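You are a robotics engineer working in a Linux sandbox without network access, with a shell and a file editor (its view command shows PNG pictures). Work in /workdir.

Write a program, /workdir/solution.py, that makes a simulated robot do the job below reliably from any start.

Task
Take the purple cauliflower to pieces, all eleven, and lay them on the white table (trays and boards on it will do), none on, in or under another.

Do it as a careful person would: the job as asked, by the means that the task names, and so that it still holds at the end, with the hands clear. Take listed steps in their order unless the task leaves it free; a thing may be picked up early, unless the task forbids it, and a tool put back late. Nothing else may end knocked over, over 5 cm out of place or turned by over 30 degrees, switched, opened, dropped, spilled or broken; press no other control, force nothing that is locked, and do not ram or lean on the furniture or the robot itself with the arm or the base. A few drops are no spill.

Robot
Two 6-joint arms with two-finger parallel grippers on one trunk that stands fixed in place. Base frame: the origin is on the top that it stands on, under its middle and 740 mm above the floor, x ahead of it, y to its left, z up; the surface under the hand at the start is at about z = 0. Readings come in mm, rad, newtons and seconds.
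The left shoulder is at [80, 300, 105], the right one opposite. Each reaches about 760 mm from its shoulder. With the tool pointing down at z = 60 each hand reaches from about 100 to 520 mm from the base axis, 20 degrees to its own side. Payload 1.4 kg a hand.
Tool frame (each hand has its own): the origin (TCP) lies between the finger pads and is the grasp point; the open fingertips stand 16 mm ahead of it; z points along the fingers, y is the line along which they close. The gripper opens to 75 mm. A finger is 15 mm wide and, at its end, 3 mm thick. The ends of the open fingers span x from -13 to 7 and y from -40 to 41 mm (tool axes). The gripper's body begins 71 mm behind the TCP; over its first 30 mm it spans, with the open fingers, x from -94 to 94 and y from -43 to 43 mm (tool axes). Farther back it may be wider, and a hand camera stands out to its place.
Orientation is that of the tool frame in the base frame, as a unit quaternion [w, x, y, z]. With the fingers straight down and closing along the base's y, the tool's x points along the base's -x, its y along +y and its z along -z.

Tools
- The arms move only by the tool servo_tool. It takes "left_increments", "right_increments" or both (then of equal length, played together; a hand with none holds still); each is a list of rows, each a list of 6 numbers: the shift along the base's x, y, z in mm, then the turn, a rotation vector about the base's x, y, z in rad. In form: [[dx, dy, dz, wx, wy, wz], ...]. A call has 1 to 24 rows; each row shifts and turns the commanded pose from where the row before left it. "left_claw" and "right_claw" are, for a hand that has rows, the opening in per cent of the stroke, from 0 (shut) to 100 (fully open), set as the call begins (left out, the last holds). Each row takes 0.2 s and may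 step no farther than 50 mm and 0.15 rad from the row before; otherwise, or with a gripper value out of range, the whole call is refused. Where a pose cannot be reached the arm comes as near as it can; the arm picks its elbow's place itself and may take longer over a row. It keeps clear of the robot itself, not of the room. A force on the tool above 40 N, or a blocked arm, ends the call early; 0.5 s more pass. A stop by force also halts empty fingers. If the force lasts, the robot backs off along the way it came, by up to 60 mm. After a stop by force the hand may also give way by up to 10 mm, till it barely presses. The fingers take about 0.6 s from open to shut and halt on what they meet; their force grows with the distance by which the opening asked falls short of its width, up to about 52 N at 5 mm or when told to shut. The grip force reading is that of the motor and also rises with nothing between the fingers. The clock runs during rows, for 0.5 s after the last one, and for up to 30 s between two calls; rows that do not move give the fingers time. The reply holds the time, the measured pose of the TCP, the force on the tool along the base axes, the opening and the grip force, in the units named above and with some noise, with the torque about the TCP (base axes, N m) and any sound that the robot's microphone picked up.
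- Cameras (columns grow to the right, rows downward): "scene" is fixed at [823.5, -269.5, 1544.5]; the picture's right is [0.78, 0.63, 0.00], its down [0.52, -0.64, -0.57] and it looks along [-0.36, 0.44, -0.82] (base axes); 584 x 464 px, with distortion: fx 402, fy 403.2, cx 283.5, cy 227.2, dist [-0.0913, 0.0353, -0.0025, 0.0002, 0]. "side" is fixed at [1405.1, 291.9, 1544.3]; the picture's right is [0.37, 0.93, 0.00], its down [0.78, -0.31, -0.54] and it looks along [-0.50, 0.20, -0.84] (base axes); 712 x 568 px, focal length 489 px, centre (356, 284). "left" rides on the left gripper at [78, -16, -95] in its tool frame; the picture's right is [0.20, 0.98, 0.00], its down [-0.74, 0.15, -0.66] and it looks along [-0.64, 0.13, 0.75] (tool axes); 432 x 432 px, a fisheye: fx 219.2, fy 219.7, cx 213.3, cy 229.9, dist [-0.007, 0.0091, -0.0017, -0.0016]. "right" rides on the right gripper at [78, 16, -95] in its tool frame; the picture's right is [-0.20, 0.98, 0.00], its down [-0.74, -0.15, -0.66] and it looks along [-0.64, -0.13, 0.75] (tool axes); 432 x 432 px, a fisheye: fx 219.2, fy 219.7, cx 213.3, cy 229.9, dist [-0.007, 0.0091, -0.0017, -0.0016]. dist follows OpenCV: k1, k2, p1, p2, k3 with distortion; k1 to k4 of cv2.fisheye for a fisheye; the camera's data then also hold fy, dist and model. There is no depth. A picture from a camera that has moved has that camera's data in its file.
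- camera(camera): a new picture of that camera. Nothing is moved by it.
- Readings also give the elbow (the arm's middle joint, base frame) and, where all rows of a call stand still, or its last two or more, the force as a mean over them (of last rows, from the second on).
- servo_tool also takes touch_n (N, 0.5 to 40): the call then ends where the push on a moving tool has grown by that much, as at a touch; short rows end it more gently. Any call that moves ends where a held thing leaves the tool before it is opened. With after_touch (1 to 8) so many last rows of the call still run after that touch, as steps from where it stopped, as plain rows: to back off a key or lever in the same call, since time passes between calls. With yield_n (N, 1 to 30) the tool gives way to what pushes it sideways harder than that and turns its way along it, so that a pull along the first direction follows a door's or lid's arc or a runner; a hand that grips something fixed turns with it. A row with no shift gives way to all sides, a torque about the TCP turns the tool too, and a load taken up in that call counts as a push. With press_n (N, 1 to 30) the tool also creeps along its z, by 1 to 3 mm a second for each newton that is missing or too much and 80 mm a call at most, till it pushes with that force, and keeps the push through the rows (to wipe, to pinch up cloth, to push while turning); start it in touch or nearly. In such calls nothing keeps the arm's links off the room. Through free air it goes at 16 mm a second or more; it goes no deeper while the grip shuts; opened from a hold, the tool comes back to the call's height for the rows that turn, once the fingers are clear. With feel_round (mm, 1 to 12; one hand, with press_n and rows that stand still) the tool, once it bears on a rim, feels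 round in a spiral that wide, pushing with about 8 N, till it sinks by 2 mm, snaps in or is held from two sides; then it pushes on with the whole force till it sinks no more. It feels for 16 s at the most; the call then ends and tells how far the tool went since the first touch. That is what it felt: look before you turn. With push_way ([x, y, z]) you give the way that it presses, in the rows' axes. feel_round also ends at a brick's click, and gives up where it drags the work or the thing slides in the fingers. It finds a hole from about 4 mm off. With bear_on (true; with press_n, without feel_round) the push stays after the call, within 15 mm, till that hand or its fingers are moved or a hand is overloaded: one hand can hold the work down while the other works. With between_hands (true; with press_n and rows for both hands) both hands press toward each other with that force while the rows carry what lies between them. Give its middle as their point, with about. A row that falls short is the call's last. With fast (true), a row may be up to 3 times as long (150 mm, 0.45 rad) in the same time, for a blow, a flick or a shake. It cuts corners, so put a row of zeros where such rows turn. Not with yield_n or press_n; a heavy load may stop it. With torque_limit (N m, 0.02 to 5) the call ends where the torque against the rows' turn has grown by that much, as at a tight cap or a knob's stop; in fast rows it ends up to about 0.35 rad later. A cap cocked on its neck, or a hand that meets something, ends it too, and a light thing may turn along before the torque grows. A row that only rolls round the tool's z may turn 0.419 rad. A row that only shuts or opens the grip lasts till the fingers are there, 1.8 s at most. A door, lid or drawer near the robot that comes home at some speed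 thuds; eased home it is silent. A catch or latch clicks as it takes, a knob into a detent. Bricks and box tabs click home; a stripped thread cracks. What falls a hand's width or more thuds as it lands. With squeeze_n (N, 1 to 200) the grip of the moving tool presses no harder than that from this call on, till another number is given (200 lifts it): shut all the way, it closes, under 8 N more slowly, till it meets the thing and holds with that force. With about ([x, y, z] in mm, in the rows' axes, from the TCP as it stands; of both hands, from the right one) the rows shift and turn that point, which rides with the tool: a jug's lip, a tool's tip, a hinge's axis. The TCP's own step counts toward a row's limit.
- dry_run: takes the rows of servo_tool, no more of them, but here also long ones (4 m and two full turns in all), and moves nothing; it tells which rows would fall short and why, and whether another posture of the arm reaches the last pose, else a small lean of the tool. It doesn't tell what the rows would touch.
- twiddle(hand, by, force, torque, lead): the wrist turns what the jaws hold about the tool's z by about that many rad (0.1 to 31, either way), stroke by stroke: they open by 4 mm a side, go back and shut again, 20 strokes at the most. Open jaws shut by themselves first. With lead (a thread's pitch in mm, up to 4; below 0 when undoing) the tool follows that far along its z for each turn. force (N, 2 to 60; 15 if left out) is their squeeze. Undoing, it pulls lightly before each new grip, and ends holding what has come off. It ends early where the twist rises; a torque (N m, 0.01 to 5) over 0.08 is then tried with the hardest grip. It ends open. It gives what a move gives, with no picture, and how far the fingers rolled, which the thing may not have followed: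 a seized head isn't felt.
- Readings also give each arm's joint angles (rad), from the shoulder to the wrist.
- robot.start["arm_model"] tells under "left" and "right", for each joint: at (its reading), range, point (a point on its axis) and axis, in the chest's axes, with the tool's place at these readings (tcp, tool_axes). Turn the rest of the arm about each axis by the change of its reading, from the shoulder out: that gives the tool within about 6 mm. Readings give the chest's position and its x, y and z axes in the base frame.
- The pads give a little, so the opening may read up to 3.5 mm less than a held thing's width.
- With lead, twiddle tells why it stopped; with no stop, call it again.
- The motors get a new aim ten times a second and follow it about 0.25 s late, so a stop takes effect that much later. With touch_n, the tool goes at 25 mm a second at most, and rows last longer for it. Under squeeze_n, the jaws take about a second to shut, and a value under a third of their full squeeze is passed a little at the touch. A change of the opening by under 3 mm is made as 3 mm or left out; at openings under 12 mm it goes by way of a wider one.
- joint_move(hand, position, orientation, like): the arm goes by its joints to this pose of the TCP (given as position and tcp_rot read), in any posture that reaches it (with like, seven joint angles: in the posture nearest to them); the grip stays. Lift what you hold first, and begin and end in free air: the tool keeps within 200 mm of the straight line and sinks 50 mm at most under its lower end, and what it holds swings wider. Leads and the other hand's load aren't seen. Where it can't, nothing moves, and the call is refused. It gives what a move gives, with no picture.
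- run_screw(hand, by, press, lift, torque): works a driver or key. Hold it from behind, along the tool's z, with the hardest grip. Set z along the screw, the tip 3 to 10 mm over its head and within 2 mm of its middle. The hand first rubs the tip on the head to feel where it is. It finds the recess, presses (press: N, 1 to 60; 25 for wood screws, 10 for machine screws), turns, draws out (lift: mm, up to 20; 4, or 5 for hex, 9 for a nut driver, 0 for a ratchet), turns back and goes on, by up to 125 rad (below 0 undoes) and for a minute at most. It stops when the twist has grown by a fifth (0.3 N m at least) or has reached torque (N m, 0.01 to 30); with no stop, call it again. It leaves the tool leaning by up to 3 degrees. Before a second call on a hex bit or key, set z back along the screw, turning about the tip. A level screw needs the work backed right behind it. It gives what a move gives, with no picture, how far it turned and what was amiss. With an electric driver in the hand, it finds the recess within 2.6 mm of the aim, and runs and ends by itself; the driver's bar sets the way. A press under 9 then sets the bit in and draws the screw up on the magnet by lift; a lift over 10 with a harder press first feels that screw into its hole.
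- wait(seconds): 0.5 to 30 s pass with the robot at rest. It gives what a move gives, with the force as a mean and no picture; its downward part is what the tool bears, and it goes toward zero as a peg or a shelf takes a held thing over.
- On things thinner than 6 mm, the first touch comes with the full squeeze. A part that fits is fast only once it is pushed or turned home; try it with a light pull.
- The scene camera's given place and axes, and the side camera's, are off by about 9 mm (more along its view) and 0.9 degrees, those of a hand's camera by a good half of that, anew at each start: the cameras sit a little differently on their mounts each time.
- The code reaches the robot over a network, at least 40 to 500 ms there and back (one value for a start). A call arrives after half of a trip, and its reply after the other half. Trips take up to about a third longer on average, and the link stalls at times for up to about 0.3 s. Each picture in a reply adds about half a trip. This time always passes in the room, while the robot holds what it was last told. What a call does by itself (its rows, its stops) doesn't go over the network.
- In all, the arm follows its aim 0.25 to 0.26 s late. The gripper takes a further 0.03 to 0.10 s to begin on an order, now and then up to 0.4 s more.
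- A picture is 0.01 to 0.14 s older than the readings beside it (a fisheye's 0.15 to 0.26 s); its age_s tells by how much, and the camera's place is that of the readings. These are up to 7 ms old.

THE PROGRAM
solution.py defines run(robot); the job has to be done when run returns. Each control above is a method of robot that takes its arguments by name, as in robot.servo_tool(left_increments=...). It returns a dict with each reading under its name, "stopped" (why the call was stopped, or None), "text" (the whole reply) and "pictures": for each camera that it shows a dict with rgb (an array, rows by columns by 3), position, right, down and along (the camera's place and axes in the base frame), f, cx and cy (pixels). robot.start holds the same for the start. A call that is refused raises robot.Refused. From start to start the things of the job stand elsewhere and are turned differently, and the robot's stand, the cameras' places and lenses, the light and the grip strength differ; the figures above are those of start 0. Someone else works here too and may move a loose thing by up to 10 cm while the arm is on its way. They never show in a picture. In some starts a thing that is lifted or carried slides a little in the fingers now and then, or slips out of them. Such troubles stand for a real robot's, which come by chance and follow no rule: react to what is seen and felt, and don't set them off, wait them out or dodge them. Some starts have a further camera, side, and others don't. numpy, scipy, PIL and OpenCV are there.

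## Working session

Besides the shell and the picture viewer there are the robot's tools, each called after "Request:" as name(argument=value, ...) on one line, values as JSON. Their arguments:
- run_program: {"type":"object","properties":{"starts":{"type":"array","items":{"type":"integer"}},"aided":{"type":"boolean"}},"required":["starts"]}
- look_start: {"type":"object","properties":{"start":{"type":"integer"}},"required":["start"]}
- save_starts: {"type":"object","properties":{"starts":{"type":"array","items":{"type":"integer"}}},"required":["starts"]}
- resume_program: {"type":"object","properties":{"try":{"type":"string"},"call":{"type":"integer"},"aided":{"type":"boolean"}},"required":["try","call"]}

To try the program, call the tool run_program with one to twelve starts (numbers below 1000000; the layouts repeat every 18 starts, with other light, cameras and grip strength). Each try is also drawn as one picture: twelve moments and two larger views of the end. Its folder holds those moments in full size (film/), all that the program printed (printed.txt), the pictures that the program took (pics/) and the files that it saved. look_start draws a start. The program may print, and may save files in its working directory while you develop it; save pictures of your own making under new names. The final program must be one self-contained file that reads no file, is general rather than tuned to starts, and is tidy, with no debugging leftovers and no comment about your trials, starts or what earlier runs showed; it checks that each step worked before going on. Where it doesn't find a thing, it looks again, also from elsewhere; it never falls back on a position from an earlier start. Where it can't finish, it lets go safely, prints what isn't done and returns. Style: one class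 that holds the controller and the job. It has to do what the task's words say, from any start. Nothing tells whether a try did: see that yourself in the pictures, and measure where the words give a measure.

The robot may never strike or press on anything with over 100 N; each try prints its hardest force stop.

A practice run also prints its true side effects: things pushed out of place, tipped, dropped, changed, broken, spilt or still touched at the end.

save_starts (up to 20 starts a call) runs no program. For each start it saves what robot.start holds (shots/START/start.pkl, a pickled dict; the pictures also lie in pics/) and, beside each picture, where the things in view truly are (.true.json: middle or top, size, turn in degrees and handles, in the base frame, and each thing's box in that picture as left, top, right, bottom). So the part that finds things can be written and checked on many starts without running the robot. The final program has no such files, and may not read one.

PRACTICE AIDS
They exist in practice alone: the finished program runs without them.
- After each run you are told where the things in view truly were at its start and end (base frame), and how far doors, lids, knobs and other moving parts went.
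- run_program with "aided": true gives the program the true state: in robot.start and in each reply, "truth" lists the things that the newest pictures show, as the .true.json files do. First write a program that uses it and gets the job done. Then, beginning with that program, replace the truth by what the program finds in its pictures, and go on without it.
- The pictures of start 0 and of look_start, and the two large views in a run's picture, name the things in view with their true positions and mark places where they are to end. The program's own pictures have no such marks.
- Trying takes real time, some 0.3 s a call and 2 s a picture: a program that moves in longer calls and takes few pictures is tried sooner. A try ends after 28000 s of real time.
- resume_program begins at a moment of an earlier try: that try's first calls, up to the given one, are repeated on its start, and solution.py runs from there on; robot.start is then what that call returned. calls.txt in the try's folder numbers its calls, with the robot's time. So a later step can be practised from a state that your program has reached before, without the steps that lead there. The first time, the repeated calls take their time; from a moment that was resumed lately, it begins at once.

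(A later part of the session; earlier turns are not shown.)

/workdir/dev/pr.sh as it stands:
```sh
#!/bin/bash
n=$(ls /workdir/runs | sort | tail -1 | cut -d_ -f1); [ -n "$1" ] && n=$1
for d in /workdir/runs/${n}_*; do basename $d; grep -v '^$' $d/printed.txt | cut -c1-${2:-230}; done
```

```bash
cd /workdir; cat src/ctl.py src/job.py
```

```text
# ---------------------------------------------------------------- the controller and the job

class Trouble(Exception):
    """A step did not work."""


class Cook:
    """Drives both arms and does the job."""

    def __init__(self, robot):
        self.robot = robot
        self.now = dict(robot.start)
        self.random = np.random.default_rng(0)
        chest = pose(self.now['chest position'], np.array(self.now['chest axes']).T)
        self.arm = {hand: make_arm(self.now['arm_model'][hand], chest) for hand in HANDS}
        self.aim = {hand: self.tool(hand) for hand in HANDS}
        self.nominal = {hand: inv(self.tool(hand)) @ make_view(self.now['pictures'][hand]).pose for hand in HANDS}
        self.mount = dict(self.nominal)
        self.mounts = {hand: [] for hand in HANDS}
        self.parts = FLORETS + CORE
        self.head = {}  # the head's pose by each arm's own readings
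        self.board = {}  # and that of the board's top
        self.carrier = None  # the hand that carries the head
        self.load = {hand: np.empty((0, 3)) for hand in HANDS}  # points on what a hand carries, in its frame
        self.pops = 0

    # -- readings

    def tool(self, hand):
        w, x, y, z = self.now[hand + '_tcp_rot']
        return pose(self.now[hand + '_position'], Rotation.from_quat([x, y, z, w]).as_matrix())

    def angles(self, hand):
        return np.array(self.now[hand + '_joint angles'])[JOINTS]

    def gap(self, hand):
        return self.now[hand + '_finger_gap']

    def force(self, hand):
        return np.array(self.now.get(hand + '_mean force', self.now[hand + '_contact_force']))

    def call(self, control, **arguments):
        reply = getattr(self.robot, control)(**arguments)
        before = self.tool(self.carrier or HANDS[0])
        if control == 'servo_tool':
            self.now = {key: value for key, value in self.now.items() if 'mean' not in key}
        self.now.update(reply)
        if self.carrier:
            old = self.head[self.carrier]
            new = self.tool(self.carrier) @ inv(before) @ old
            self.head = {hand: shifted(new, old, T) for hand, T in self.head.items()}
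        self.pops += reply['text'].count('pop')
        return reply

    # -- moving

    def play(self, paths, rest=0, **options):
        """Takes hands through lists of poses, together. False if the move was stopped."""
        length = max(map(len, paths.values()))
        paths = {hand: [self.aim[hand]] + list(path) + [path[-1]] * (length - len(path) + rest)
                 for hand, path in paths.items()}
        rows = {hand: [] for hand in paths}
        for i in range(length + rest):
            count = int(max(max(np.array(apart(*path[i:i + 2])) / [48, 0.145]) for path in paths.values())) + 1
            for hand, path in paths.items():
                A, B = path[i:i + 2]
                rows[hand] += [(np.r_[B[:3, 3] - A[:3, 3], rotvec(B[:3, :3] @ A[:3, :3].T)] / count).tolist()] * count
        for first in range(0, max(map(len, rows.values())), 24):
            chunk = {hand + '_increments': rows[hand][first:first + 24] for hand in paths}
            if self.call('servo_tool', **chunk, **options)['stopped']:
                self.aim.update({hand: self.tool(hand) for hand in paths})
                return False
        self.aim.update({hand: path[-1] for hand, path in paths.items()})
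        return True

    def line(self, hand, goal, step=20, rest=1, **options):
        distance, angle = apart(self.aim[hand], goal)
        count = int(max(distance / step, angle / 0.12)) + 1
        return self.play({hand: [between(self.aim[hand], goal, (i + 1) / count) for i in range(count)]}, rest, **options)

    def offset(self, hand, goal):
        """The aim that would bring the tool from where it is to a goal, the sag staying as it is."""
        return shifted(self.aim[hand], self.tool(hand), goal)

    def settle(self, hand, goal, within_mm=1.0, tries=4, **options):
        for _ in range(tries):
            distance, angle = apart(self.tool(hand), goal)
            if distance < within_mm and angle < 0.02:
                break
            self.line(hand, between(self.aim[hand], self.offset(hand, goal), 0.9), 8, **options)

    def sag(self, hand):
        """How far each joint is from its aim."""
        aim, now = (inverse(self.arm[hand], T, self.angles(hand), 0) for T in (self.aim[hand], self.tool(hand)))
        return np.zeros(6) if aim is None or now is None else aim - now

    def loaded(self, hand, goal, force, point, sag):
        """The aim at which the tool, held back at a goal, pushes with a force at one of its points."""
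        angles = inverse(self.arm[hand], goal, self.angles(hand), -0.3)
        if angles is None:
            raise Trouble('a pose is out of reach')
        T, points, axes = forward(self.arm[hand], angles)
        return forward(self.arm[hand], angles + sag + np.cross(axes, apply(T, point) - points) @ force / STIFFNESS)[0]

    def jaws(self, hand, gap, rows=4, **options):
        return self.play({hand: [self.aim[hand]] * rows}, **{hand + '_claw': float(np.clip(gap / 0.75, 0, 100))}, **options)

    def body(self, hand, angles, gap=75):
        """Points on a hand, and the middle line of its arm."""
        T, joints, _ = forward(self.arm[hand], angles)
        links = np.vstack([np.linspace(a, b, 6) for a, b in zip(joints[1:], joints[2:])])
        return apply(T, np.vstack([hand_points(gap, self.nominal[hand][:3, 3]), self.load[hand]])), links

    def clearance(self, hand, angles, others, gap=75, floor=0):
        """The least room between an arm in a posture and the table, the robot itself and the head."""
        points, links = self.body(hand, angles, gap)
        shoulder = self.arm[hand].points[0]
        room = [points[:, 2].min() - floor, links[6:, 2].min() - 58,
                elbow_room(points), elbow_room(links) - 35,
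                norm(points - np.c_[np.tile(shoulder[:2], (len(points), 1)), points[:, 2].clip(0, 130)], axis=1).min() - 75,
                cdist(points, links[:8]).min() - 50, cdist(points, others[0]).min() - 35, cdist(links, others[1]).min() - 100,
                cdist(points, others[1]).min() - 60, cdist(links, others[0]).min() - 60]
        if self.head and self.carrier != hand:
            local = apply(inv(self.head.get(hand, next(iter(self.head.values())))), points)
            near = local[norm(local - HEART, axis=1) < 130]
            room += [distance_to(SHAPE.bodies[name], near).min(initial=99) - 10 for name in self.parts]
        return min(room)

    def others(self, hand):
        other = HANDS[hand == 'left']
        return self.body(other, self.angles(other), self.gap(other))

    def solve(self, hand, goal):
        """Joint angles for a pose of the tool; None if it is out of reach."""
        arm = self.arm[hand]
        for seed in (self.angles(hand), arm.home, arm.home + 1.6 * np.eye(6)[5], arm.home - 1.6 * np.eye(6)[5]):
            angles = inverse(arm, goal, seed)
            if angles is not None:
                return angles
        return None

    def travel(self, hand, goal, **options):
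        """Takes a hand to a pose through free air, by its joints."""
        arm, others = self.arm[hand], self.others(hand)
        first = inverse(arm, self.aim[hand], self.angles(hand))
        first, last = self.angles(hand) if first is None else first, self.solve(hand, goal)
        if last is None:
            raise Trouble('a pose is out of reach')

        def steps(way, size):
            return np.vstack([np.linspace(a, b, int(np.abs(b - a).max() / size) + 2)[1:] for a, b in zip(way, way[1:])])

        def room(angles):
            return self.clearance(hand, angles, others, floor=55)

        def limited(angles):
            return np.clip(angles, arm.limits[0] + 0.03, arm.limits[1] - 0.03)

        def escape(angles):
            way = [angles]
            while len(way) < 9 and room(way[-1]) < 20:
                way.append(max(limited(way[-1] + 0.06 * unit(self.random.normal(size=(24, 6)))), key=room))
            return way

        for wanted in (15, 8, 0, -8):
            leaving, coming = escape(first), escape(last)[::-1]
            least = min(wanted, room(leaving[-1]) - 2, room(coming[0]) - 2)
            for attempt in range(200):
                vias = np.linspace(leaving[-1], coming[0], 3 + attempt % 2)[1:-1]
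                vias += self.random.normal(0, min(0.1 + attempt / 100, 0.7), vias.shape) * (attempt > 0)
                way = steps([leaving[-1], *limited(vias), coming[0]], 0.075)
                if all(room(angles) > least for angles in self.random.permutation(way)):
                    way = [*leaving[1:], *way, *coming[1:]][:-1]
                    if not self.play({hand: [forward(arm, angles)[0] for angles in way] + [goal]}, 2, **options):
                        raise Trouble('the arm was stopped on its way')
                    return
        raise Trouble('no free way')

    def park(self, hand):
        """Takes a hand up to its own side."""
        base = self.arm[hand].points[0]
        self.travel(hand, pose([base[0] + 330, 1.05 * base[1], 250], frame([0.7, 0, -0.7], Y)))

    def carry(self, hand):
        """Notes which hand now has the head, if any."""
        if self.carrier:
            self.load[self.carrier] = np.empty((0, 3))
        self.carrier, self.board = hand, {}
        if hand:
            points = np.vstack([SHAPE.bodies[name].points for name in self.parts])
            self.load[hand] = apply(inv(self.tool(hand)) @ self.head[hand], convex(points).points)

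    # -- seeing

    def picture(self, hand):
        """A new picture from a hand, and the pose of its camera."""
        view = make_view(self.call('camera', camera=hand)['pictures'][hand])
        if self.gap(hand) > 70 and len(self.mounts[hand]) < 3:
            mount = true_mount(view, self.nominal[hand], self.gap(hand))
            if mount is not None:
                self.mounts[hand].append(mount)
                self.mount[hand] = min(self.mounts[hand][::-1], key=lambda a: sum(apart(a, b)[0] for b in self.mounts[hand]))
        return view, view.pose @ inv(self.nominal[hand]) @ self.mount[hand]

    def eye_pose(self, hand, target, distance):
        """A free pose from which a hand's camera looks down at a point."""
        others, choices = self.others(hand), []
        toward = unit((target - self.arm[hand].points[0]) * [1, 1, 0])
        for swing in np.radians([0, 30, -30, 60, -60]):
            for lean in np.radians([25, 10, 40, 55]):
                ahead = rot(swing * Z) @ toward
                along = np.sin(lean) * ahead - np.cos(lean) * Z
                axes = frame(along, -ahead)
                goal = pose(target - distance * along, axes @ rot(-0.3 * X)) @ inv(self.nominal[hand])
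                angles = inverse(self.arm[hand], goal, self.arm[hand].home)
                if angles is not None:
                    choices.append((min(self.clearance(hand, angles, others, floor=55), 25), goal))
                    if choices[-1][0] == 25:
                        return goal
        if not choices or max(room for room, _ in choices) < 5:
            raise Trouble('no place to look from')
        return max(choices, key=lambda choice: choice[0])[1]

    def follow(self, hand, slack=(10.0, 0.08)):
        """Looks at the head where it is expected and notes where it is. False if it is not seen there."""
        view, camera = self.picture(hand)
        head, board = self.head[hand], self.board.get(hand)
        if unit(apply(inv(head), camera[:3, 3]) - [15, 0, 30])[1] > 0.55:
            (T, score), B = track_face(view, inv(camera) @ head, self.parts, slack), None
            good = score > 0.38
        else:
            if board is not None:
                P = inv(head) @ board
                board = head @ pose(P[:3, 3] * [1, 1, 0], rot(np.arctan2(P[1, 0], P[0, 0]) * Z))
            T, B, score = track(view, inv(camera) @ head, None if board is None else inv(camera) @ board, self.parts, slack)
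            if score < 0.6 and board is not None and blobs(view, 150):
                fit = recognise(view, camera, blobs(view, 150)[0], self.parts, [head], board)
                T, B, score = max((T, B, score), fit, key=lambda item: item[2])
            good = score > 0.45
        if good:
            self.head[hand] = camera @ T
            if B is not None:
                self.board[hand] = camera @ B
        self.seen = view, T, score
        return good

    # -- both hands

    def approach(self, hand, grip, gap):
        """Brings open fingers to just short of a grip on the head, looking on the way."""
        self.head.setdefault(hand, next(iter(self.head.values())))
        self.travel(hand, self.head[hand] @ back(grip, 60), **{hand + '_claw': min(gap / 0.75, 100)})
        if not self.follow(hand, (14, 0.08)):
            raise Trouble('the head is not where it was')
        for distance in (30, 10):
            self.settle(hand, self.head[hand] @ back(grip, distance), 1.0, 2)
            self.follow(hand, (4, 0.04))
        self.settle(hand, self.head[hand] @ back(grip, 10), 0.7, 3)

    def plan_pull(self, name, worker, holder, holds, grips):
        """Chooses the head's pose, the hold and the grip for pulling a floret."""
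        held = [apply(hold, hand_points(40, self.nominal[holder][:3, 3])) for hold in holds]
        best = None
        for hold, points in zip(holds, held):
            room = [min(cdist(apply(back(grip.pose, way), hand_points(grip.gap, self.nominal[worker][:3, 3])), points).min()
                        for way in (-10 * abs(grip.seam), 15, 40)) for grip in grips]
            faults = np.array([grip.fault + (max(0, 16 - r) / 4) ** 2 for grip, r in zip(grips, room)])
            T, picks, cost = stage([self.arm[holder], self.arm[worker]], [hold[None], np.array([grip.pose for grip in grips])],
                                   faults, SHAPE.axis[name], self.random, (0, self.angles(holder)))
            if best is None or cost < best[0]:
                best = cost, T, hold, grips[picks[1]]
        return best

    def brace(self, hands):
        """Notes how hands that have the head stand before they are loaded."""
        self.stance = {hand: SimpleNamespace(tool=self.tool(hand), head=self.head[hand], sag=self.sag(hand)) for hand in hands}

    def exert(self, worker, force, point, tools=None, rest=2):
        """Has a hand exert a force at a point, both in the head's frame, and the other one, if it holds, bear it."""
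        paths = {}
        for hand, stance in self.stance.items():
            poses = tools if tools and hand == worker else [stance.tool]
            push = stance.head[:3, :3] @ force * (1 if hand == worker else -1)
            aims = [self.loaded(hand, T, push, apply(inv(T) @ stance.head, point), stance.sag) for T in poses]
            paths[hand] = [between(self.aim[hand], aims[0], 0.5)] + aims
        return self.play(paths, rest)

    def work_in(self, hand, grip, force, way, tilt=0.0, rock=0.14):
        """Pushes the finger that stands in a seam deeper, rocking it in the seam's plane."""
        stance, tip = self.stance[hand], TIP + grip.seam * Y * (self.gap(hand) / 2 + 1.5)
        point = apply(inv(self.head[hand]) @ self.tool(hand), tip)
        axes = (stance.head @ grip.pose)[:3, :3] @ rot(tilt * grip.seam * X)
        turns = [axes @ rot(rock * share * Y) for share in [0] + [1, 0, -1, 0] * 2 * (rock > 0)]
        self.exert(hand, force * way, point, [pose(apply(stance.head, point) - R @ tip, R) for R in turns])

    def take(self, hand, name, grip):
        """Shuts a hand on a floret."""
        self.approach(hand, grip.pose, grip.gap)
        self.brace([hand] + [self.carrier] * bool(self.carrier))
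        self.line(hand, self.offset(hand, self.head[hand] @ grip.pose), 4)
        if grip.seam:
            way = -SHAPE.axis[name] if self.carrier else -Z
            self.work_in(hand, grip, 5, way, rock=0)
            self.note('press', hand, True)
            self.jaws(hand, 0, 8, squeeze_n=7)
            self.note('shut', hand, True)
            self.work_in(hand, grip, 12, way)
            self.note('wig', hand, True)
            self.jaws(hand, 0, 4, squeeze_n=18)
            self.work_in(hand, grip, 0, way, rock=0)
        else:
            self.settle(hand, self.head[hand] @ grip.pose, 1.5, 1)
        self.jaws(hand, 0, 7, squeeze_n=26)

    def pull(self, name, worker):
        """Pulls the hands apart along a floret's stalk, harder and harder. True if the floret came off."""
        self.brace(HANDS)
        axis, grip = SHAPE.axis[name], inv(self.head[worker]) @ self.tool(worker)
        pops = self.pops
        for force in (14, 22, 26, 29, 32, 35, 38, 41):
            free = self.exert(worker, force * axis, HEART)
            way = apply(inv(self.head[worker]) @ self.tool(worker) @ inv(grip), HEART + 60 * axis) - HEART - 60 * axis
            if norm(way) > 25 + 0.6 * force or self.gap(worker) < 5 or not free:
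                break
        print('   F', force, way.round(), '%.0f %.0f' % (norm(self.force(worker)), norm(self.force(self.carrier))), self.gap(worker), self.gap(self.carrier), self.pops - pops)
        return norm(way) > 25 + 0.6 * force and self.gap(worker) > 5

    # -- laying down

    def lay(self, hand, points):
        """Lays what a hand holds, given by points in the tool's frame, on a free spot."""
        arm, others, middle = self.arm[hand], self.others(hand), points.mean(0)
        self.load[hand] = convex(points).points[::3]
        spots = self.random.uniform([150, -250], [580, 250], (1500, 2))
        local = np.abs(apply(inv(self.tray), np.c_[spots, np.zeros(len(spots))])[:, :2])
        edge = (local - BOARD[:2]).max(1)
        out = unit(np.c_[spots - arm.points[0][:2], np.zeros(len(spots))])
        lean = self.random.uniform(0.1, 0.5, (len(spots), 1))
        R = frame(np.sin(lean) * out - np.cos(lean) * Z, np.cross(out, Z) * self.random.choice([-1, 1], (len(spots), 1)))
        lowest = (points @ R[:, 2].T).min(0)
        T = pose(np.c_[spots - (R @ middle)[:, :2], BOARD[2] * (edge < 0) - lowest], R)
        angles, margin = posture(arm, T)
        room = cdist(spots, self.laid + [[-999, 0]]).min(1)
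        cost = ((np.maximum(0, 115 - room) / 15) ** 2 + (np.maximum(0, 45 - np.abs(edge)) / 20) ** 2 + (edge < 0)
                + (np.maximum(0, 0.25 - np.minimum(margin, posture(arm, pose(70 * Z) @ T)[1])) / 0.05) ** 2 + room.clip(0, 200) / 100
                + norm(spots - [450, 1.2 * arm.points[0][1]], axis=1) / 200 + 0.2 * np.abs(angles - self.angles(hand))[:, 5] - lean[:, 0])
        for i in np.argsort(cost)[:200]:
            above = pose(65 * Z) @ T[i]
            if min(self.clearance(hand, posture(arm, P)[0], others, floor=-99) for P in (T[i], above)) > 25:
                break
        self.travel(hand, above)
        self.settle(hand, pose(25 * Z) @ T[i], 3, 1)
        self.line(hand, self.offset(hand, pose(-6 * Z) @ T[i]), 5, touch_n=5)
        self.note('lay %s low %.0f' % (spots[i].round(), apply(self.tool(hand), points)[:, 2].min()), hand)
        self.jaws(hand, self.gap(hand) + 30, 4)
        self.load[hand] = np.empty((0, 3))
        self.line(hand, pose(30 * Z) @ back(self.aim[hand], 45), 15)
        self.laid.append(spots[i])

    def hold(self, hand, grip):
        """Shuts a hand on the core."""
        self.approach(hand, back(grip, 12), 58)
        self.line(hand, self.offset(hand, self.head[hand] @ grip), 6)
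        self.settle(hand, self.head[hand] @ grip, 1.5, 2)
        self.note('in', hand)
        self.jaws(hand, 0, 7, squeeze_n=15)
        self.jaws(hand, 0, 4, squeeze_n=46)
        self.note('shut', hand, True)

    def pick_off(self, name, worker, holder, only=None):
        obstacles = cKDTree(apply(inv(self.head[holder]) @ self.tool(holder), hand_points(self.gap(holder), self.nominal[holder][:3, 3])))
        grips = [grip for grip in grips_on(name, self.parts, obstacles, self.random) if only is None or only(grip)]
        cost, T, hold, grip = self.plan_pull(name, worker, holder, [inv(self.head[holder]) @ self.tool(holder)], grips)
        print(name, 'cost %.1f fault %.1f seam %d gap %.0f' % (cost, grip.fault, grip.seam, grip.gap), apply(T, HEART).round(), 'z', grip.pose[:3, 2].round(2).tolist(), 'y', grip.pose[:3, 1].round(2).tolist())
        self.travel(holder, T @ hold)
        self.settle(holder, T @ hold, 3, 2)
        self.take(worker, name, grip)
        self.note('took', worker, True)
        points = apply(inv(self.tool(worker)) @ self.head[worker], SHAPE.bodies[name].points)
        if self.pull(name, worker):
            self.parts = self.parts.replace(name, '')
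            self.carry(holder)
            self.note('hold', holder, True)
            self.lay(worker, points)
            return True
        return False
```

```bash
cd /workdir; cat dev/x.py
```

```text
import pickle
np.set_printoptions(suppress=True,precision=1,linewidth=200)
def Mtruth(r):
    c=[t for t in r['truth'] if t['name']=='purple cauliflower'][0];return pose(c['centre'],rot(np.radians(c['yaw'])*Z))@pose([0,19.5,-19.5])
def sounds(r): return ' '.join(l for l in r['text'].split('\n') if not l.startswith(('left','right','chest','time','stops so','taken')))[:50]
class Dev(Cook):
    def __init__(s,robot,state=None):
        s.n=0
        if state:
            s.__dict__.update(pickle.load(open('/workdir/dev/%s.pkl'%state,'rb')));s.robot=robot;s.now.update({k:v for k,v in robot.start.items() if k!='pictures'})
            if not hasattr(s.arm['left'],'wrist'):
                st=pickle.load(open('/workdir/shots/0/start.pkl','rb'));s.arm={h:make_arm(st['arm_model'][h],pose(st['chest position'],np.array(st['chest axes']).T)) for h in HANDS};s.carrier=None;s.load={h:np.empty((0,3)) for h in HANDS}
        else: Cook.__init__(s,robot)
    def call(s,control,**a):
        s.n+=1;r=Cook.call(s,control,**a)
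        if r.get('stopped'): print('STOP',r['stopped'][:90])
        return r
    def keep(s,name):
        pickle.dump({k:v for k,v in s.__dict__.items() if k not in('robot','seen')},open('/workdir/dev/%s.pkl'%name,'wb'));print('KEEP',name,'call',s.n)
    def st(s,tag,h,see=True):
        snd=sounds(s.now)
        if see: Cook.follow(s,h,(5,.05));s.shot(tag)
        T=inv(s.head[h])@s.tool(h);gp=s.gap(h);Rm=s.head[h][:3,:3].T
        print(tag,'tips',apply(T,TIP-Y*(gp/2+1.5)),apply(T,TIP+Y*(gp/2+1.5)),'z',T[:3,2].round(2).tolist(),'g%.1f/%.0f'%(gp,s.now[h+'_gripper_force']),'F',(Rm@s.force(h)).round(),'a%.2f'%s.seen[2] if see else '',snd)
    def follow(s,h,*a):
        old=s.head[h];r=Cook.follow(s,h,*a);d=inv(old)@s.head[h]
        if VERB[0]: print('    see',h[0],'%.2f'%s.seen[2],(apply(d,[20,-30,30])-[20,-30,30]).round(),np.degrees(rotvec(d)).round());s.shot(h[0])
        return r
    def note(s,tag,h,see=False):
        if not see and tag.startswith('depth'): s.shot(tag)
        if tag.startswith('lay'): print(tag,'gap',s.gap(h),'F',s.force(h).round())
        else: s.st(tag,h,see)
    def place(s,h,tip2,z,y,gap):
        "tool poses (in M) with the finger on the +y side at tip2"
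        R=frame(z,y);c=np.array(tip2,float)-R[:,1]*(gap/2+1.5);out=[]
        for A in(R,R@rot(np.pi*Z)):
            G=pose(c-A@TIP,A);q=s.solve(h,s.head[h]@back(G,30));q2=s.solve(h,s.head[h]@G)
            if q is not None and q2 is not None: out.append((min(s.clearance(h,q,s.others(h),gap),12)-np.abs(q-s.arm[h].home).sum(),G))
        return max(out,key=lambda o:o[0])[1]
    def near(s,h,G,gap,d=(30,8)):
        s.travel(h,s.head[h]@back(G,d[0]+15),**{h+'_claw':gap/0.75});s.follow(h)
        for k in d:
            s.settle(h,s.head[h]@back(G,k),1.0,2);s.follow(h,(4,0.04))
        s.settle(h,s.head[h]@back(G,d[-1]),0.7,3)
    def wiggle(s,h,axis,amp,n=2,**o):
        A=s.aim[h];p=apply(A,TIP);w=A[:3,:3]@axis
        return s.play({h:[about(p,w*amp*k)@A for k in[1,0,-1,0]*n]},2,**o)
    def press(s,h,F,way,rows=3,**o):
        return s.play({h:[s.aim[h]]*rows},press_n=F,push_way=list(way),**o)
    def odd(s,h):
        t=s.call('camera',camera=h).get('truth',[])
        print([(x['name'][7:10],np.round(x['centre']).astype(int).tolist()) for x in t if 'purple' in x['name']])
    def turn_plan(s,h,tip2,y,gap,goal):
        "grip and planar path that brings the head nearest to goal"
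        H=s.head[h];c=np.array([20,-37,0.]);p0,p1=apply(H,c),apply(goal,c);ang=rotvec(goal[:3,:3]@H[:3,:3].T)[2];best=(-1,);oth=s.others(h)
        for lx in(0,.15,-.15,.3,-.3,.45,-.45):
          for ly in(.15,0,.3):
            R=frame([lx,ly,-1],y);cc=np.array(tip2,float)-R[:,1]*(gap/2+1.5)
            for A in(R,R@rot(np.pi*Z)):
                G=pose(cc-A@TIP,A);q=s.solve(h,H@back(G,45))
                if q is None: continue
                n=0;path=[]
                for k in np.linspace(0,1,13):
                    Mo=pose((p1-p0)*[k,k,0])@about(p0,ang*k*Z);q=inverse(s.arm[h],Mo@H@back(G,25),q)
                    if q is None: break
                    n=k;path.append(Mo)
                sc=n-0.05*abs(lx)-0.05*abs(ly-.15)
                if sc>best[0]: best=(sc,G,path)
        return best
    def shot(s,text='',size=135,zoom=1.0):
        view,T,a=s.seen;mask=render(view,T,s.parts)[0];im=view.soft.clip(0,255).astype(np.uint8)[...,::-1].copy()
        c=project(view,apply(T,np.mean([SHAPE.bodies[n].middle for n in s.parts],0))).astype(int).clip(0,431)
        cut=lambda a,i:cv2.resize(cv2.copyMakeBorder(a,size,size,size,size,0)[c[1]:c[1]+2*size,c[0]:c[0]+2*size],None,fx=zoom,fy=zoom,interpolation=i)
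        im=cut(im,cv2.INTER_CUBIC);m=cut(mask,cv2.INTER_LINEAR)
        cv2.drawContours(im,cv2.findContours((m>0.5).astype(np.uint8),cv2.RETR_LIST,cv2.CHAIN_APPROX_NONE)[0],-1,(0,255,0),1)
        if inv(T)[1,3]>0:
            for q in (project(view,apply(T,face_edges(s.parts)[0]))-c+size)*zoom: cv2.circle(im,tuple(q.astype(int).tolist()),0,(0,0,255),-1)
        cv2.putText(im,'%s %.2f'%(text,a),(3,14),0,0.5,(0,0,255),1);SHOTS.append(im)
SHOTS=[];VERB=[1]
def end(cols=4,last=12):
    ims=SHOTS[-last:]
    while ims and len(ims)%cols: ims.append(0*ims[0])
    if ims: cv2.imwrite('/workdir/tmp/m.png',np.vstack([np.hstack(ims[i:i+cols]) for i in range(0,len(ims),cols)]))
    print('\n'*2500)
def tau(g,h):
    T,p,a=forward(g.arm[h],g.angles(h));return -jacobian(T,p,a).T@np.r_[g.force(h),1000*np.array(g.now[h+'_moment'])]/1000
class W:
    def __init__(w,g,h,name,S,z,y,width,lead=1.5):
        w.g,w.h,w.name=g,h,name;gap=min(75,width+8);R=frame(z,y);w.G=G=g.place(h,np.array(S)+lead*R[:,1],z,y,gap);w.p0=g.pops;w.side=np.sign(G[:3,1]@R[:,1])
        g.near(h,G,gap);w.sag=g.sag(h);w.R=(g.head[h]@G)[:3,:3];w.up=g.head[h][:3,2]
        g.line(h,g.offset(h,g.head[h]@G),4);w.push(5,T=g.head[h]@G);g.st(name+' press',h)
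    def tip(w): return TIP+w.side*Y*(w.g.gap(w.h)/2+1.5)
    def push(w,F,amp=0,n=2,way=None,T=None,axis=Y,**o):
        g,h=w.g,w.h;T=g.tool(h) if T is None else T;t=w.tip();p=apply(T,t);T=pose(p-w.R@t,w.R);f=-w.up*F if way is None else g.head[h][:3,:3]@unit(way)*F
        ks=[0]+[1,0,-1,0]*n if amp else [0]
        return g.play({h:[g.loaded(h,about(p,w.R@axis*amp*k)@T,f,t,w.sag) for k in ks]},2,**o)
    def run(w,Fs=(12,16,18,20,22,24),sq=7,amp=0.14,way=None,tilts=(0,0,.1,.1,.1,.1)):
        g,h=w.g,w.h
        g.jaws(h,0,8,squeeze_n=sq);g.st('shut',h)
        for F,t in zip(Fs,tilts):
            w.tilt(t);w.push(F,amp,way=way);g.st('wig%d'%F,h)
            if g.pops>w.p0: return True
            if g.gap(h)<8: break
        return False
    def away(w,slot):
        g,h,name=w.g,w.h,w.name
        w.R=g.tool(h)[:3,:3];w.push(0);g.jaws(h,0,4,squeeze_n=12);H=g.head[h];u=H[:3,:3]@SHAPE.axis[name]
        g.parts=g.parts.replace(name,'');A=pose(u*12+4*Z)@g.aim[h];g.play({h:[pose(-u*6)@A,A,pose(unit(u+Z)*30)@A]},2);g.st('out',h)
        T=g.tool(h);z=unit(unit((np.array([*slot,0])-g.arm[h].points[0])*[1,1,0])*0.3-Z)
        for a in(0,1,-1,2,-2):
            G=pose([*slot,48],frame(z,rot(a*.7*Z)@T[:3,1]))
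            if g.solve(h,back(G,60)) is not None: break
        g.travel(h,back(G,60));g.line(h,G);print('lay gap',g.gap(h));g.jaws(h,75,4);g.line(h,back(G,60))
    def keep(w,name): w.g.w={k:v for k,v in w.__dict__.items() if k!='g'};w.g.keep(name)
    def tilt(w,a):
        "positive: the fingertips swing toward finger 1's side"
        w.R=w.R@rot(a*w.side*X)
def again(robot,name):
    g=Dev(robot,name);w=W.__new__(W);w.__dict__.update(g.w);w.g=g;return g,w
NOM=dict(zip('KABCDEFGHIJ',[[436,103,31],[498,108,30],[487,105,55],[488,82,33],[461,104,71],[467,81,56],[464,65,32],[435,95,67],[438,69,38],[417,98,55],[419,80,35]]))
def tr(g):
    t=[x for x in g.now.get('truth',[]) if 'purple' in x['name']]
    print('   ',' '.join('%d,%d,%d/%d'%(*x['centre'],x['yaw']) for x in t))
def rel(g):
    "offsets of the pieces from their seats, by a rigid fit"
    t=[x for x in g.now.get('truth',[]) if 'purple' in x['name']]
    if len(t)<11: print('    only',len(t));return
    P=np.array([x['centre'] for x in t],float);N=np.array(list(NOM.values()),float);w=np.array([k in g.parts for k in NOM])*1.0;w0=w.copy()
    for _ in range(12):
        a,b=np.average(N,0,w),np.average(P,0,w);R=Rotation.align_vectors(P-b,N-a,w)[0].as_matrix();d=(P-b)@R-(N-a);w=w0/(1+(norm(d,axis=1)/1.0)**2)
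    d=d@rot(np.radians(4)*Z)
    print('    tilt %.0f z%.0f'%(np.degrees(np.arccos(R[2,2])),P[0,2]),' '.join('%s%s/%d'%(k,v.round().astype(int).tolist(),x['yaw']-t[0]['yaw']) for k,v,x in zip(NOM,d,t) if k in g.parts and (norm(v)>1.5 or abs(x['yaw']-t[0]['yaw'])>1)))
def out(w,d=25):
    g,h=w.g,w.h;u=-g.tool(h)[:3,2];A=g.aim[h];p=apply(A,TIP)
    g.play({h:[pose(u*(i+1)*d/16)@about(p,A[:3,:3]@(Y*.12*np.sin(i*np.pi/2)))@A for i in range(13)]+[pose(u*d)@A]},2)

class P:
    "both hands on the head"
    def __init__(p,g,h,k):
        p.g,p.h,p.k=g,h,k;p.sag={a:g.sag(a) for a in(h,k)};p.T={a:g.tool(a) for a in(h,k)};p.H={a:g.head[a].copy() for a in(h,k)}
    def aims(p,f,pt=HEART,move=np.eye(4)):
        g=p.g;o={}
        for a,sg in((p.h,1),(p.k,-1)):
            T=p.H[a]@move@inv(p.H[a])@p.T[a] if a==p.h else p.T[a]
            o[a]=g.loaded(a,T,sg*p.H[a][:3,:3]@f,apply(inv(T)@p.H[a],pt),p.sag[a])
        return o
    def go(p,f,pt=HEART,n=2,rest=2,**o):
        A=p.aims(f,pt);g=p.g
        return g.play({a:[between(g.aim[a],A[a],(i+1)/n) for i in range(n)] for a in A},rest,**o)
    def pull(p,name,Fs=(12,18,22,25,28,31,34,37)):
        g,h,k=p.g,p.h,p.k;p0=g.pops;u=SHAPE.axis[name];r0=inv(g.tool(k))@g.tool(h)
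        for F in Fs:
            p.go(u*F);d=inv(p.H[k])@p.T[k]@inv(g.tool(k))@g.tool(h)@inv(p.T[h])@p.H[k]
            print('  F',F,'w',(g.head[h][:3,:3].T@g.force(h)).round(),'h',(g.head[k][:3,:3].T@g.force(k)).round(),'rel',(apply(d,HEART+60*u)-HEART-60*u).round(),np.degrees(rotvec(d)).round(),'shift',(g.tool(k)-p.T[k])[:3,3].round(),'gaps %.1f %.1f'%(g.gap(h),g.gap(k)),sounds(g.now))
            if g.pops>p0 or g.gap(h)<3 or g.gap(k)<3 or (apply(d,HEART+60*u)-HEART-60*u)@u>30: return g.pops>p0
def lags(g,h,k,u,F,move=np.eye(4)):
    o=[]
    for a,sg in((k,-1),(h,1)):
        H=g.head[a];T=H@move@inv(H)@g.tool(a);q,m=posture(g.arm[a],T);s=strain(g.arm[a],q,apply(H@move,HEART),sg*F*(H@move)[:3,:3]@u)
        o.append(np.abs(s).max()+max(0,.15-m)+max(0,100-apply(T,KNUCKLES)[:,2].min())/100)
    return o
def restage(g,h,k,u):
    best=(max(lags(g,h,k,u,38)),np.zeros(6));print('lag',best[0])
    for i in range(1500):
        x=best[1]+g.random.normal(size=6)*np.repeat([15,.1],3)*(1-i/1500);c=max(lags(g,h,k,u,38,pose(x[:3],rot(x[3:]))))+.0001*norm(x[:3])+.02*norm(x[3:])
        if c<best[0]: best=(c,x)
    x=best[1];print('->',best[0],x[:3],np.degrees(x[3:]));n=int(max(norm(x[:3])/12,norm(x[3:])/.05))+1
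    sag={a:g.sag(a) for a in(h,k)}
    g.play({a:[g.loaded(a,g.head[a]@pose(x[:3]*(i+1)/n,rot(x[3:]*(i+1)/n))@inv(g.head[a])@g.tool(a),np.zeros(3),HEART,sag[a]) for i in range(n)] for a in(h,k)},2)
    print('lag',lags(g,h,k,u,38))
def ramp(g,h,name,side=np.zeros(3),Fs=(14,22,26,29,32,35,38,41)):
    g.brace(HANDS);axis,grip=SHAPE.axis[name],inv(g.head[h])@g.tool(h);p0=g.pops
    for F in Fs:
        ok=g.exert(h,F*axis+side,HEART);way=apply(inv(g.head[h])@g.tool(h)@inv(grip),HEART+60*axis)-HEART-60*axis
        print('   F',F,way.round(),(g.head[h][:3,:3].T@g.force(h)).round(),'%.0f %.0f'%(norm(g.force(h)),norm(g.force(g.carrier))),g.gap(h),g.gap(g.carrier),g.pops-p0)
        if not ok or g.pops>p0 or norm(way)>50: break
def aims(g,h,f,pt=HEART):
    return {a:g.loaded(a,s.tool,s.head[:3,:3]@f*(1 if a==h else -1),apply(inv(s.tool)@s.head,pt),s.sag) for a,s in g.stance.items()}
def tugs(g,h,name,side=np.zeros(3),Fs=(24,27,30,33,36,39,42),base=12,hold=1):
    g.brace(HANDS);axis,grip=SHAPE.axis[name],inv(g.head[h])@g.tool(h);p0=g.pops;g.exert(h,base*axis+side,HEART)
    row=lambda A,B:np.r_[B[:3,3]-A[:3,3],rotvec(B[:3,:3]@A[:3,:3].T)].tolist()
    for F in Fs:
        A=aims(g,h,F*axis+side);two=max(max(np.array(apart(g.aim[a],A[a]))/[148,.44]) for a in A)>1
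        rows={a+'_increments':[list(np.array(row(g.aim[a],A[a]))/(1+two))]*(1+two)+[[0]*6]*hold+[list(np.array(row(A[a],g.aim[a]))/(1+two))]*(1+two)+[[0]*6] for a in A}
        t=g.now['time'];r=g.call('servo_tool',fast=True,**rows);way=apply(inv(g.head[h])@g.tool(h)@inv(grip),HEART+60*axis)-HEART-60*axis
        print('   F',F,two,way.round(),'%.0f %.0f'%(norm(g.force(h)),norm(g.force(g.carrier))),g.gap(h),g.gap(g.carrier),g.pops-p0,'%.1fs'%(g.now['time']-t))
        if r['stopped'] or g.pops>p0 or norm(way)>40: break
def wrench(g,h,f,pt,m,rest=2):
    "force f at pt plus moment m (N mm), in M"
    P={}
    for a,s in g.stance.items():
        sg=1 if a==h else -1;q=inverse(g.arm[a],s.tool,g.angles(a),-.3);T,p,ax=forward(g.arm[a],q);R=s.head[:3,:3]
        A=forward(g.arm[a],q+s.sag+sg*(np.cross(ax,apply(s.head,pt)-p)@(R@f)+ax@(R@m))/STIFFNESS)[0];P[a]=[between(g.aim[a],A,.5),A]
    return g.play(P,rest)
def wtest(g,h,tag,f,pt,m,ks):
    grip=inv(g.head[h])@g.tool(h);p0=g.pops
    for k in ks:
        ok=wrench(g,h,np.array(f)*k,np.array(pt,float),np.array(m)*k);d=inv(g.head[h])@g.tool(h)@inv(grip)
        print('  ',tag,k,(apply(d,pt)-pt).round(),np.degrees(rotvec(d)).round(),'M',(g.head[h][:3,:3].T@g.now[h+'_moment']).round(2).tolist(),g.gap(h),g.gap(g.carrier),g.pops-p0)
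        if g.pops>p0 or not ok or norm(rotvec(d))>.5: break
    wrench(g,h,np.zeros(3),np.array(pt,float),np.zeros(3));return g.pops>p0

def see(g,h):
    g.call('camera',camera='scene');rel2(g)
def rel2(g):
    t=[x for x in g.now.get('truth',[]) if 'purple' in x['name']]
    if len(t)<11: print('    only',len(t));return
    P=np.array([x['centre'] for x in t],float);N=np.array(list(NOM.values()),float);w=np.array([k in g.parts for k in NOM])*1.0;w0=w.copy()
    for _ in range(12):
        a,b=np.average(N,0,w),np.average(P,0,w);R=Rotation.align_vectors(P-b,N-a,w)[0].as_matrix();d=(P-b)@R-(N-a);w=w0/(1+(norm(d,axis=1)/1.0)**2)
    d=d@rot(np.radians(4)*Z)
    print('    ',' '.join('%s%s'%(k,v.round().astype(int).tolist()) for k,v,x in zip(NOM,d,t) if k in g.parts and norm(v)>1.2))
def upto(g,name,h,k,state,only=lambda x:not x.seam):
    "go as far as the grip and keep the state"
    class Stop(Exception): pass
    def pull(*a): raise Stop
    g.pull=pull
    try: g.pick_off(name,h,k,only)
    except Stop: pass
    del g.pull;g.keep(state)
def bend(g,h,tag,c,w,angs,f=np.zeros(3)):
    "turn the two hands against each other about c (in M)"
    grip=inv(g.head[h])@g.tool(h);p0=g.pops;A=aims(g,h,f)
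    for a in list(angs)+[0]:
        ok=g.play({x:[about(apply(s.head,c),s.head[:3,:3]@w*a*(1 if x==h else -1)*.5)@A[x]] for x,s in g.stance.items()},2);d=inv(g.head[h])@g.tool(h)@inv(grip)
        R=g.head[h][:3,:3].T;F=R@g.force(h);M=R@g.now[h+'_moment']+np.cross(apply(inv(g.head[h]),g.tool(h)[:3,3])-c,F)/1000
        if a or g.pops>p0: print('  ',tag,a,(apply(d,c)-c).round(),np.degrees(rotvec(d)).round(),'F',F.round(),'M',M.round(2).tolist(),g.gap(h),g.gap(g.carrier),g.pops-p0)
        if g.pops>p0: return True
        if not ok: g.brace(HANDS);return False
def dramp(g,h,k,u,pt,Fs):
    g.brace(HANDS);p0=g.pops;grip=inv(g.head[h])@g.tool(h);pt=np.array(pt,float)
    for F in Fs:
        ok=g.exert(h,F*unit(u),pt);d=inv(g.head[h])@g.tool(h)@inv(grip);R=g.head[h][:3,:3].T
        print(F,(apply(d,pt)-pt).round(),np.degrees(rotvec(d)).round(),'F',(R@g.force(h)).round(),g.gap(h),g.gap(k),g.pops-p0)
        if g.pops>p0 or not ok: break
def lever(g,h,k,name,way,loads):
    "loads: (lateral N, radius of its line, axial N)"
    g.brace(HANDS);p0=g.pops;grip=inv(g.head[h])@g.tool(h);u=SHAPE.axis[name];w=unit(np.array(way)-u*(u@way));root=HEART+35*u;n=np.cross(u,w)
    for F,r,A in loads:
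        ok=wrench(g,h,F*w+A*u,root,n*F*(r-35));d=inv(g.head[h])@g.tool(h)@inv(grip);R=g.head[h][:3,:3].T
        f=-R@g.force(h);M=[R@g.now[a+'_moment']+np.cross(apply(inv(g.head[a]),g.tool(a)[:3,3])-root,R@g.force(a))/1000 for a in(h,k)]
        print((F,r,A),(apply(d,root)-root).round(),np.degrees(rotvec(d)).round(),'lat %.0f ax %.0f M %.2f %.2f'%(f@w,f@u,-M[0]@n,M[1]@n),g.gap(h),g.now[h+'_gripper_force'],g.gap(k),g.now[k+'_gripper_force'],g.pops-p0)
        if g.pops>p0 or not ok: break
```

```bash
cd /workdir/runs; grep -l snap */printed.txt; grep -h snap */printed.txt | cut -c1-200 | head -20; ls 108_start0; tail -5 108_start0/calls.txt; for r in 067 099 098; do bash ../dev/pr.sh $r 170 | tail -22; done
```

```text
069_start0/printed.txt
tilt tips [ 59.7 -32.2  26. ] [59.3 11.5 54.7] z [-0.01, 0.55, -0.84] g49.2/0 F [-1.  0. 14.] a0.66 heard: snap
calls.txt
film
film.png
pics
printed.txt
solution.py
256 393.0 s servo_tool
257 394.4 s servo_tool
258 395.7 s servo_tool
259 396.5 s servo_tool
260 396.5 s camera
067_start0
open tips [ 31.3 -33.9  62.8] [30.7  7.7 73.1] z [-0.12, 0.24, -0.96] g39.8/0 F [-1. -3. -1.] a0.68 heard: pop
    438,110,31/-99 427,49,30/-99 428,60,55/-99 405,65,34/-100 435,86,74/-98 409,86,56/-99 394,93,32/-99 431,114,67/-99 404,117,38/-99 438,130,55/-99 419,133,35/-99
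out tips [ 36.2 -34.2 110.7] [ 36.8  -1.5 119. ] z [-0.11, 0.25, -0.96] g30.8/9 F [-1. -1. -1.] a0.65 
lay gap 30.8
KEEP c0_noD call 79
B press tips [ 57.3 -49.4  41.9] [55.8  4.2 68.5] z [-0.02, 0.44, -0.9] g56.8/0 F [ 0. -1.  4.] a0.70 
    438,122,32/-85 443,60,30/-85 440,71,55/-85 417,70,33/-85 387,297,27/-97 416,91,56/-85 400,94,32/-85 430,123,67/-85 403,120,38/-85 432,141,55/-85 414,139,35/-85
shut tips [ 58.4 -40.6  44.4] [57.1 -1.5 63.9] z [-0.03, 0.45, -0.89] g40.7/4 F [ 0. -0.  5.] a0.67 
wig12 tips [ 58.8 -33.4  32.9] [58.   4.7 51.2] z [-0.04, 0.43, -0.9] g39.3/6 F [-1. -0.  9.] a0.69 
wig16 tips [ 58.4 -29.8  27. ] [59.1  7.5 45.5] z [-0.02, 0.44, -0.9] g38.6/5 F [-0. -1. 16.] a0.69 
wig18 tips [ 58.5 -28.3  24.1] [58.2  8.8 47.2] z [-0.02, 0.53, -0.85] g40.7/5 F [-1. -3. 21.] a0.70 heard: pop, pop
    417,137,33/-84 424,75,28/-84 421,85,54/-84 396,86,32/-89 387,297,27/-97 395,105,55/-84 380,110,32/-88 409,137,68/-84 383,135,39/-87 411,155,57/-84 393,154,36/-84
KEEP c0_B call 101
open tips [ 58.9 -29.4  25.5] [59.1 13.5 54.6] z [-0.02, 0.56, -0.83] g48.8/0 F [-0. -1.  4.] a0.63 
    418,137,32/-83 425,76,29/-83 423,87,55/-83 396,87,33/-90 387,297,27/-97 398,106,57/-83 380,111,34/-88 411,138,68/-83 384,136,40/-86 413,156,56/-83 394,154,36/-83
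out tips [ 71.  -36.4  56.4] [71.9 -1.5 78.6] z [-0.04, 0.54, -0.84] g38.4/10 F [-2. -1. -2.] a0.28 
lay gap 38.0
    244,335,35/-87 246,277,58/-87 254,297,75/-87 221,294,65/-94 387,297,27/-97 232,321,76/-87 208,319,60/-91 251,351,67/-87 215,344,54/-89 249,362,48/-87 224,357,39/-87
KEEP c0_noDB call 112
099_start0
E cost 5.5 fault 0.9 seam 0 gap 63 [291. -50. 200.] z [-0.42, 0.66, -0.62] y [-0.8, 0.05, 0.59]
took tips [ 38.1 -37.5  31. ] [ 10.7 -35.8  52.2] z [-0.44, 0.65, -0.62] g31.7/24 F [ 1. -2.  1.] a0.66 
KEEP c0_preE call 222
8 [-4.  1.  6.] [-0.  1.  0.] F [ 1. -1. -5.] 31.7 36.6 0
14 [-4.  3. 10.] [-0.  2.  0.] F [  1.  -3. -10.] 32.0 36.6 0
18 [-4.  3. 12.] [ 0.  2. -0.] F [  1.  -2. -15.] 32.0 36.6 0
21 [-5.  4. 14.] [ 1.  3. -0.] F [  1.  -3. -18.] 32.0 36.6 0
24 [-6.  5. 16.] [ 1.  4. -1.] F [ -0.  -3. -20.] 32.0 36.6 0
27 [-6.  8. 19.] [ 1.  5. -1.] F [ -0.  -4. -22.] 31.7 36.6 0
30 [-6.  9. 22.] [ 1.  6. -1.] F [ -0.  -5. -25.] 31.7 36.6 0
STOP stopped in row 4 (left hand): the arm was blocked; the commanded pose is now the measured 
33 [-4.  4. 10.] [ 2.  5. -2.] F [  0.  -4. -27.] 31.7 36.6 0
     
098_start0
8 [-2.  1.  7.] [0. 0. 0.] F [-0. -1. -8.] 32.4 36.6 0
14 [-4.  1. 12.] [ 2. -1.  1.] F [  0.  -1. -13.] 32.2 36.6 0
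STOP stopped in row 4 (right hand): the held thing left the tool; the commanded pose is now the
18 [  9.  29. 147.] [ 8. 19. -4.] F [-3. -3. -8.] 30.6 0.0 1
     H[-31, -111, -90] J[-1, -1, 0]
```

```bash
cd /workdir/runs; for r in 060 069 084 085; do bash ../dev/pr.sh $r 190 | tail -16; done; ls 067_start0/film 067_start0/pics | tail -30 | tr '\n' ' '
```

```text
060_start0
near tips [ 26.5 -44.2  77.2] [22.7  5.7 88.5] z [-0.15, 0.21, -0.97] g48.3/0 F [1. 3. 1.] a0.67 
KEEP c0D call 45
down tips [ 25.3 -42.9  72.1] [20.6  6.9 83.2] z [-0.15, 0.2, -0.97] g48.3/0 F [2. 2. 0.] a0.72 
2]
chest position: [0.1, 0.1, 105.1]
chest axes: [[1.0, 0.0, 0.0], [0.0, 1.0, 0.0], [0.0, 0.0, 1.0]]
press tips [ 25.8 -42.6  69.8] [21.3  7.1 81.4] z [-0.15, 0.21, -0.97] g48.3/0 F [2. 2. 2.] a0.73 
shut tips [ 24.8 -37.6  70.8] [21.4 -3.1 79.2] z [-0.15, 0.22, -0.96] g32.7/8 F [1. 1. 2.] a0.69 
wig tips [ 24.9 -37.   68.9] [22.  -2.2 79.6] z [-0.13, 0.28, -0.95] g33.6/8 F [ 0. -3.  7.] a0.70 
wig tips [ 25.4 -33.7  59. ] [22.7  1.1 71.3] z [-0.14, 0.32, -0.94] g34.0/9 F [-0. -4. 10.] a0.69 
wig tips [ 25.3 -27.3  56.2] [22.9  6.  70. ] z [-0.14, 0.37, -0.92] g33.1/6 F [ 1. -5. 14.] a0.71 heard: pop
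069_start0
B press tips [ 58.2 -48.5  42.1] [57.3  5.  68.7] z [-0.02, 0.45, -0.89] g56.8/0 F [ 1. -1.  6.] a0.69 
wig tips [ 59.9 -32.7  33.2] [59.1  5.4 53.1] z [-0.02, 0.46, -0.89] g40.0/7 F [-1. -1. 10.] a0.62 
    tilt 1 z32 C[0, 0, 0]/-2
KEEP c0_B1 call 96
open tips [ 59.6 -36.2  30.5] [58.9 10.6 54.7] z [-0.03, 0.46, -0.89] g49.7/0 F [-0. -0. 10.] a0.67 
    tilt 0 z31 C[0, -2, -1]/-3
tilt tips [ 59.7 -32.2  26. ] [59.3 11.5 54.7] z [-0.01, 0.55, -0.84] g49.2/0 F [-1.  0. 14.] a0.66 heard: snap
    tilt 0 z31 C[0, 0, -1]/-2
tilt tips [ 59.5 -31.4  26.3] [59.2 10.1 58. ] z [-0.01, 0.61, -0.79] g49.2/0 F [-1. -1. 16.] a0.68 
    tilt 1 z32 C[0, 0, -1]/-2
tilt tips [ 59.  -30.8  26.5] [59.4  7.7 61.4] z [-0.01, 0.67, -0.74] g49.0/0 F [-1. -2. 17.] a0.68 
    tilt 2 z32 
tilt tips [ 58.8 -29.8  27.3] [57.9  6.  65. ] z [-0.03, 0.72, -0.69] g49.0/0 F [-2. -2. 17.] a0.70 heard: pop
    tilt 3 z33 
084_start0
H cost 7.0 fault 1.3 seam 0 gap 73 [334. -79. 251.] z [0.67, 0.71, -0.21] y [-0.01, 0.29, 0.96]
    see l 0.63 [24.  7.  9.] [-1. -0.  3.]
    see l 0.57 [ 3.  4. -2.] [-1. -0. -1.]
    see l 0.50 [ 0. -0.  1.] [-0. -1. -0.]
took tips [ -2.  -51.8  -5.9] [ -4.5 -38.   39.2] z [0.68, 0.71, -0.18] g44.2/23 F [-2. -2. -1.] a0.53 heard: pop
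   F 14 [-1. -5.  3.] 9 11 44.2 36.6 0
   F 22 [-2. -7.  5.] 15 17 40.9 36.6 1
   F 26 [-2. -8.  7.] 19 20 40.5 36.6 0
   F 29 [-3. -8.  7.] 21 23 40.5 36.6 0
   F 32 [-4. -9. 10.] 24 26 40.5 36.6 0
   F 35 [ -4. -10.  11.] 26 27 40.2 36.6 0
   F 38 [ -5. -10.  13.] 28 29 40.0 36.6 0
   F 41 [ -6. -13.  20.] 29 30 39.1 36.6 0
sq10 tips [ -0.2 -54.5 -11.8] [ -2.  -34.4  52.5] z [0.64, 0.73, -0.21] g64.4/12 F [-2. -2. -0.] a0.59 
     C[0, 0, 2]
sq15 tips [ -1.5 -54.8 -12.1] [ -2.6 -34.9  52.1] z [0.65, 0.73, -0.21] g64.2/12 F [-2. -2. -0.] a0.48 
     C[0, 0, 2]
sq20 tips [ -1.5 -54.2 -12.1] [ -2.7 -35.   51.6] z [0.66, 0.72, -0.21] g63.5/17 F [-2. -3. -0.] a0.46 
     C[0, 1, 2]
sq26 tips [ -4.3 -52.4  -5.4] [ -5.  -38.   40.3] z [0.68, 0.7, -0.21] g44.9/21 F [-2. -3. -1.] a0.53 heard: pop, pop
     K[1, 1, 1] C[0, 0, 2] F[-1, 1, 3] H[-1, -1, 0]
F14 tips [ -4.2 -52.9  -5. ] [ -5.3 -39.3  38.9] z [0.71, 0.68, -0.19] g43.0/24 F [ 1.  6. -5.] a0.50 
     C[0, 0, 2] F[-1, 1, 2] H[-1, -1, -1]
F22 tips [ -2.7 -52.4  -4.4] [ -4.6 -38.9  39.1] z [0.7, 0.69, -0.18] g42.6/23 F [ 1. 12. -8.] a0.52 
     C[0, 0, 2] F[-1, 0, 2] H[-1, -1, 0]
F30 tips [ -1.9 -53.9  -2.7] [ -5.2 -40.6  39.7] z [0.71, 0.69, -0.16] g41.6/22 F [  3.  17. -11.] a0.55 
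     K[1, 1, 1] C[0, 0, 2] F[-1, 1, 3] H[-2, -1, -1]
F38 tips [ -27.4 -121.9  175.1] [ -42.4 -105.1  210.4] z [0.91, 0.35, 0.22] g38.9/22 F [ 3.  6. -5.] a0.44 
     F[-1, 0, 1] H[-56, -99, 152]
10_156s.png 11_161s.png  067_start0/pics: 090_left.json 090_left.png 094_left.json 094_left.png 099_left.json 099_left.png 107_left.json 107_left.png 110_left.json 110_left.png 113_left.json 113_left.png 120_left.json 120_left.png 123_left.json 123_left.png 125_left.json 125_left.png 128_left.json 128_left.png 130_left.json 130_left.png 134_left.json 134_left.png 138_left.json 138_left.png 
```

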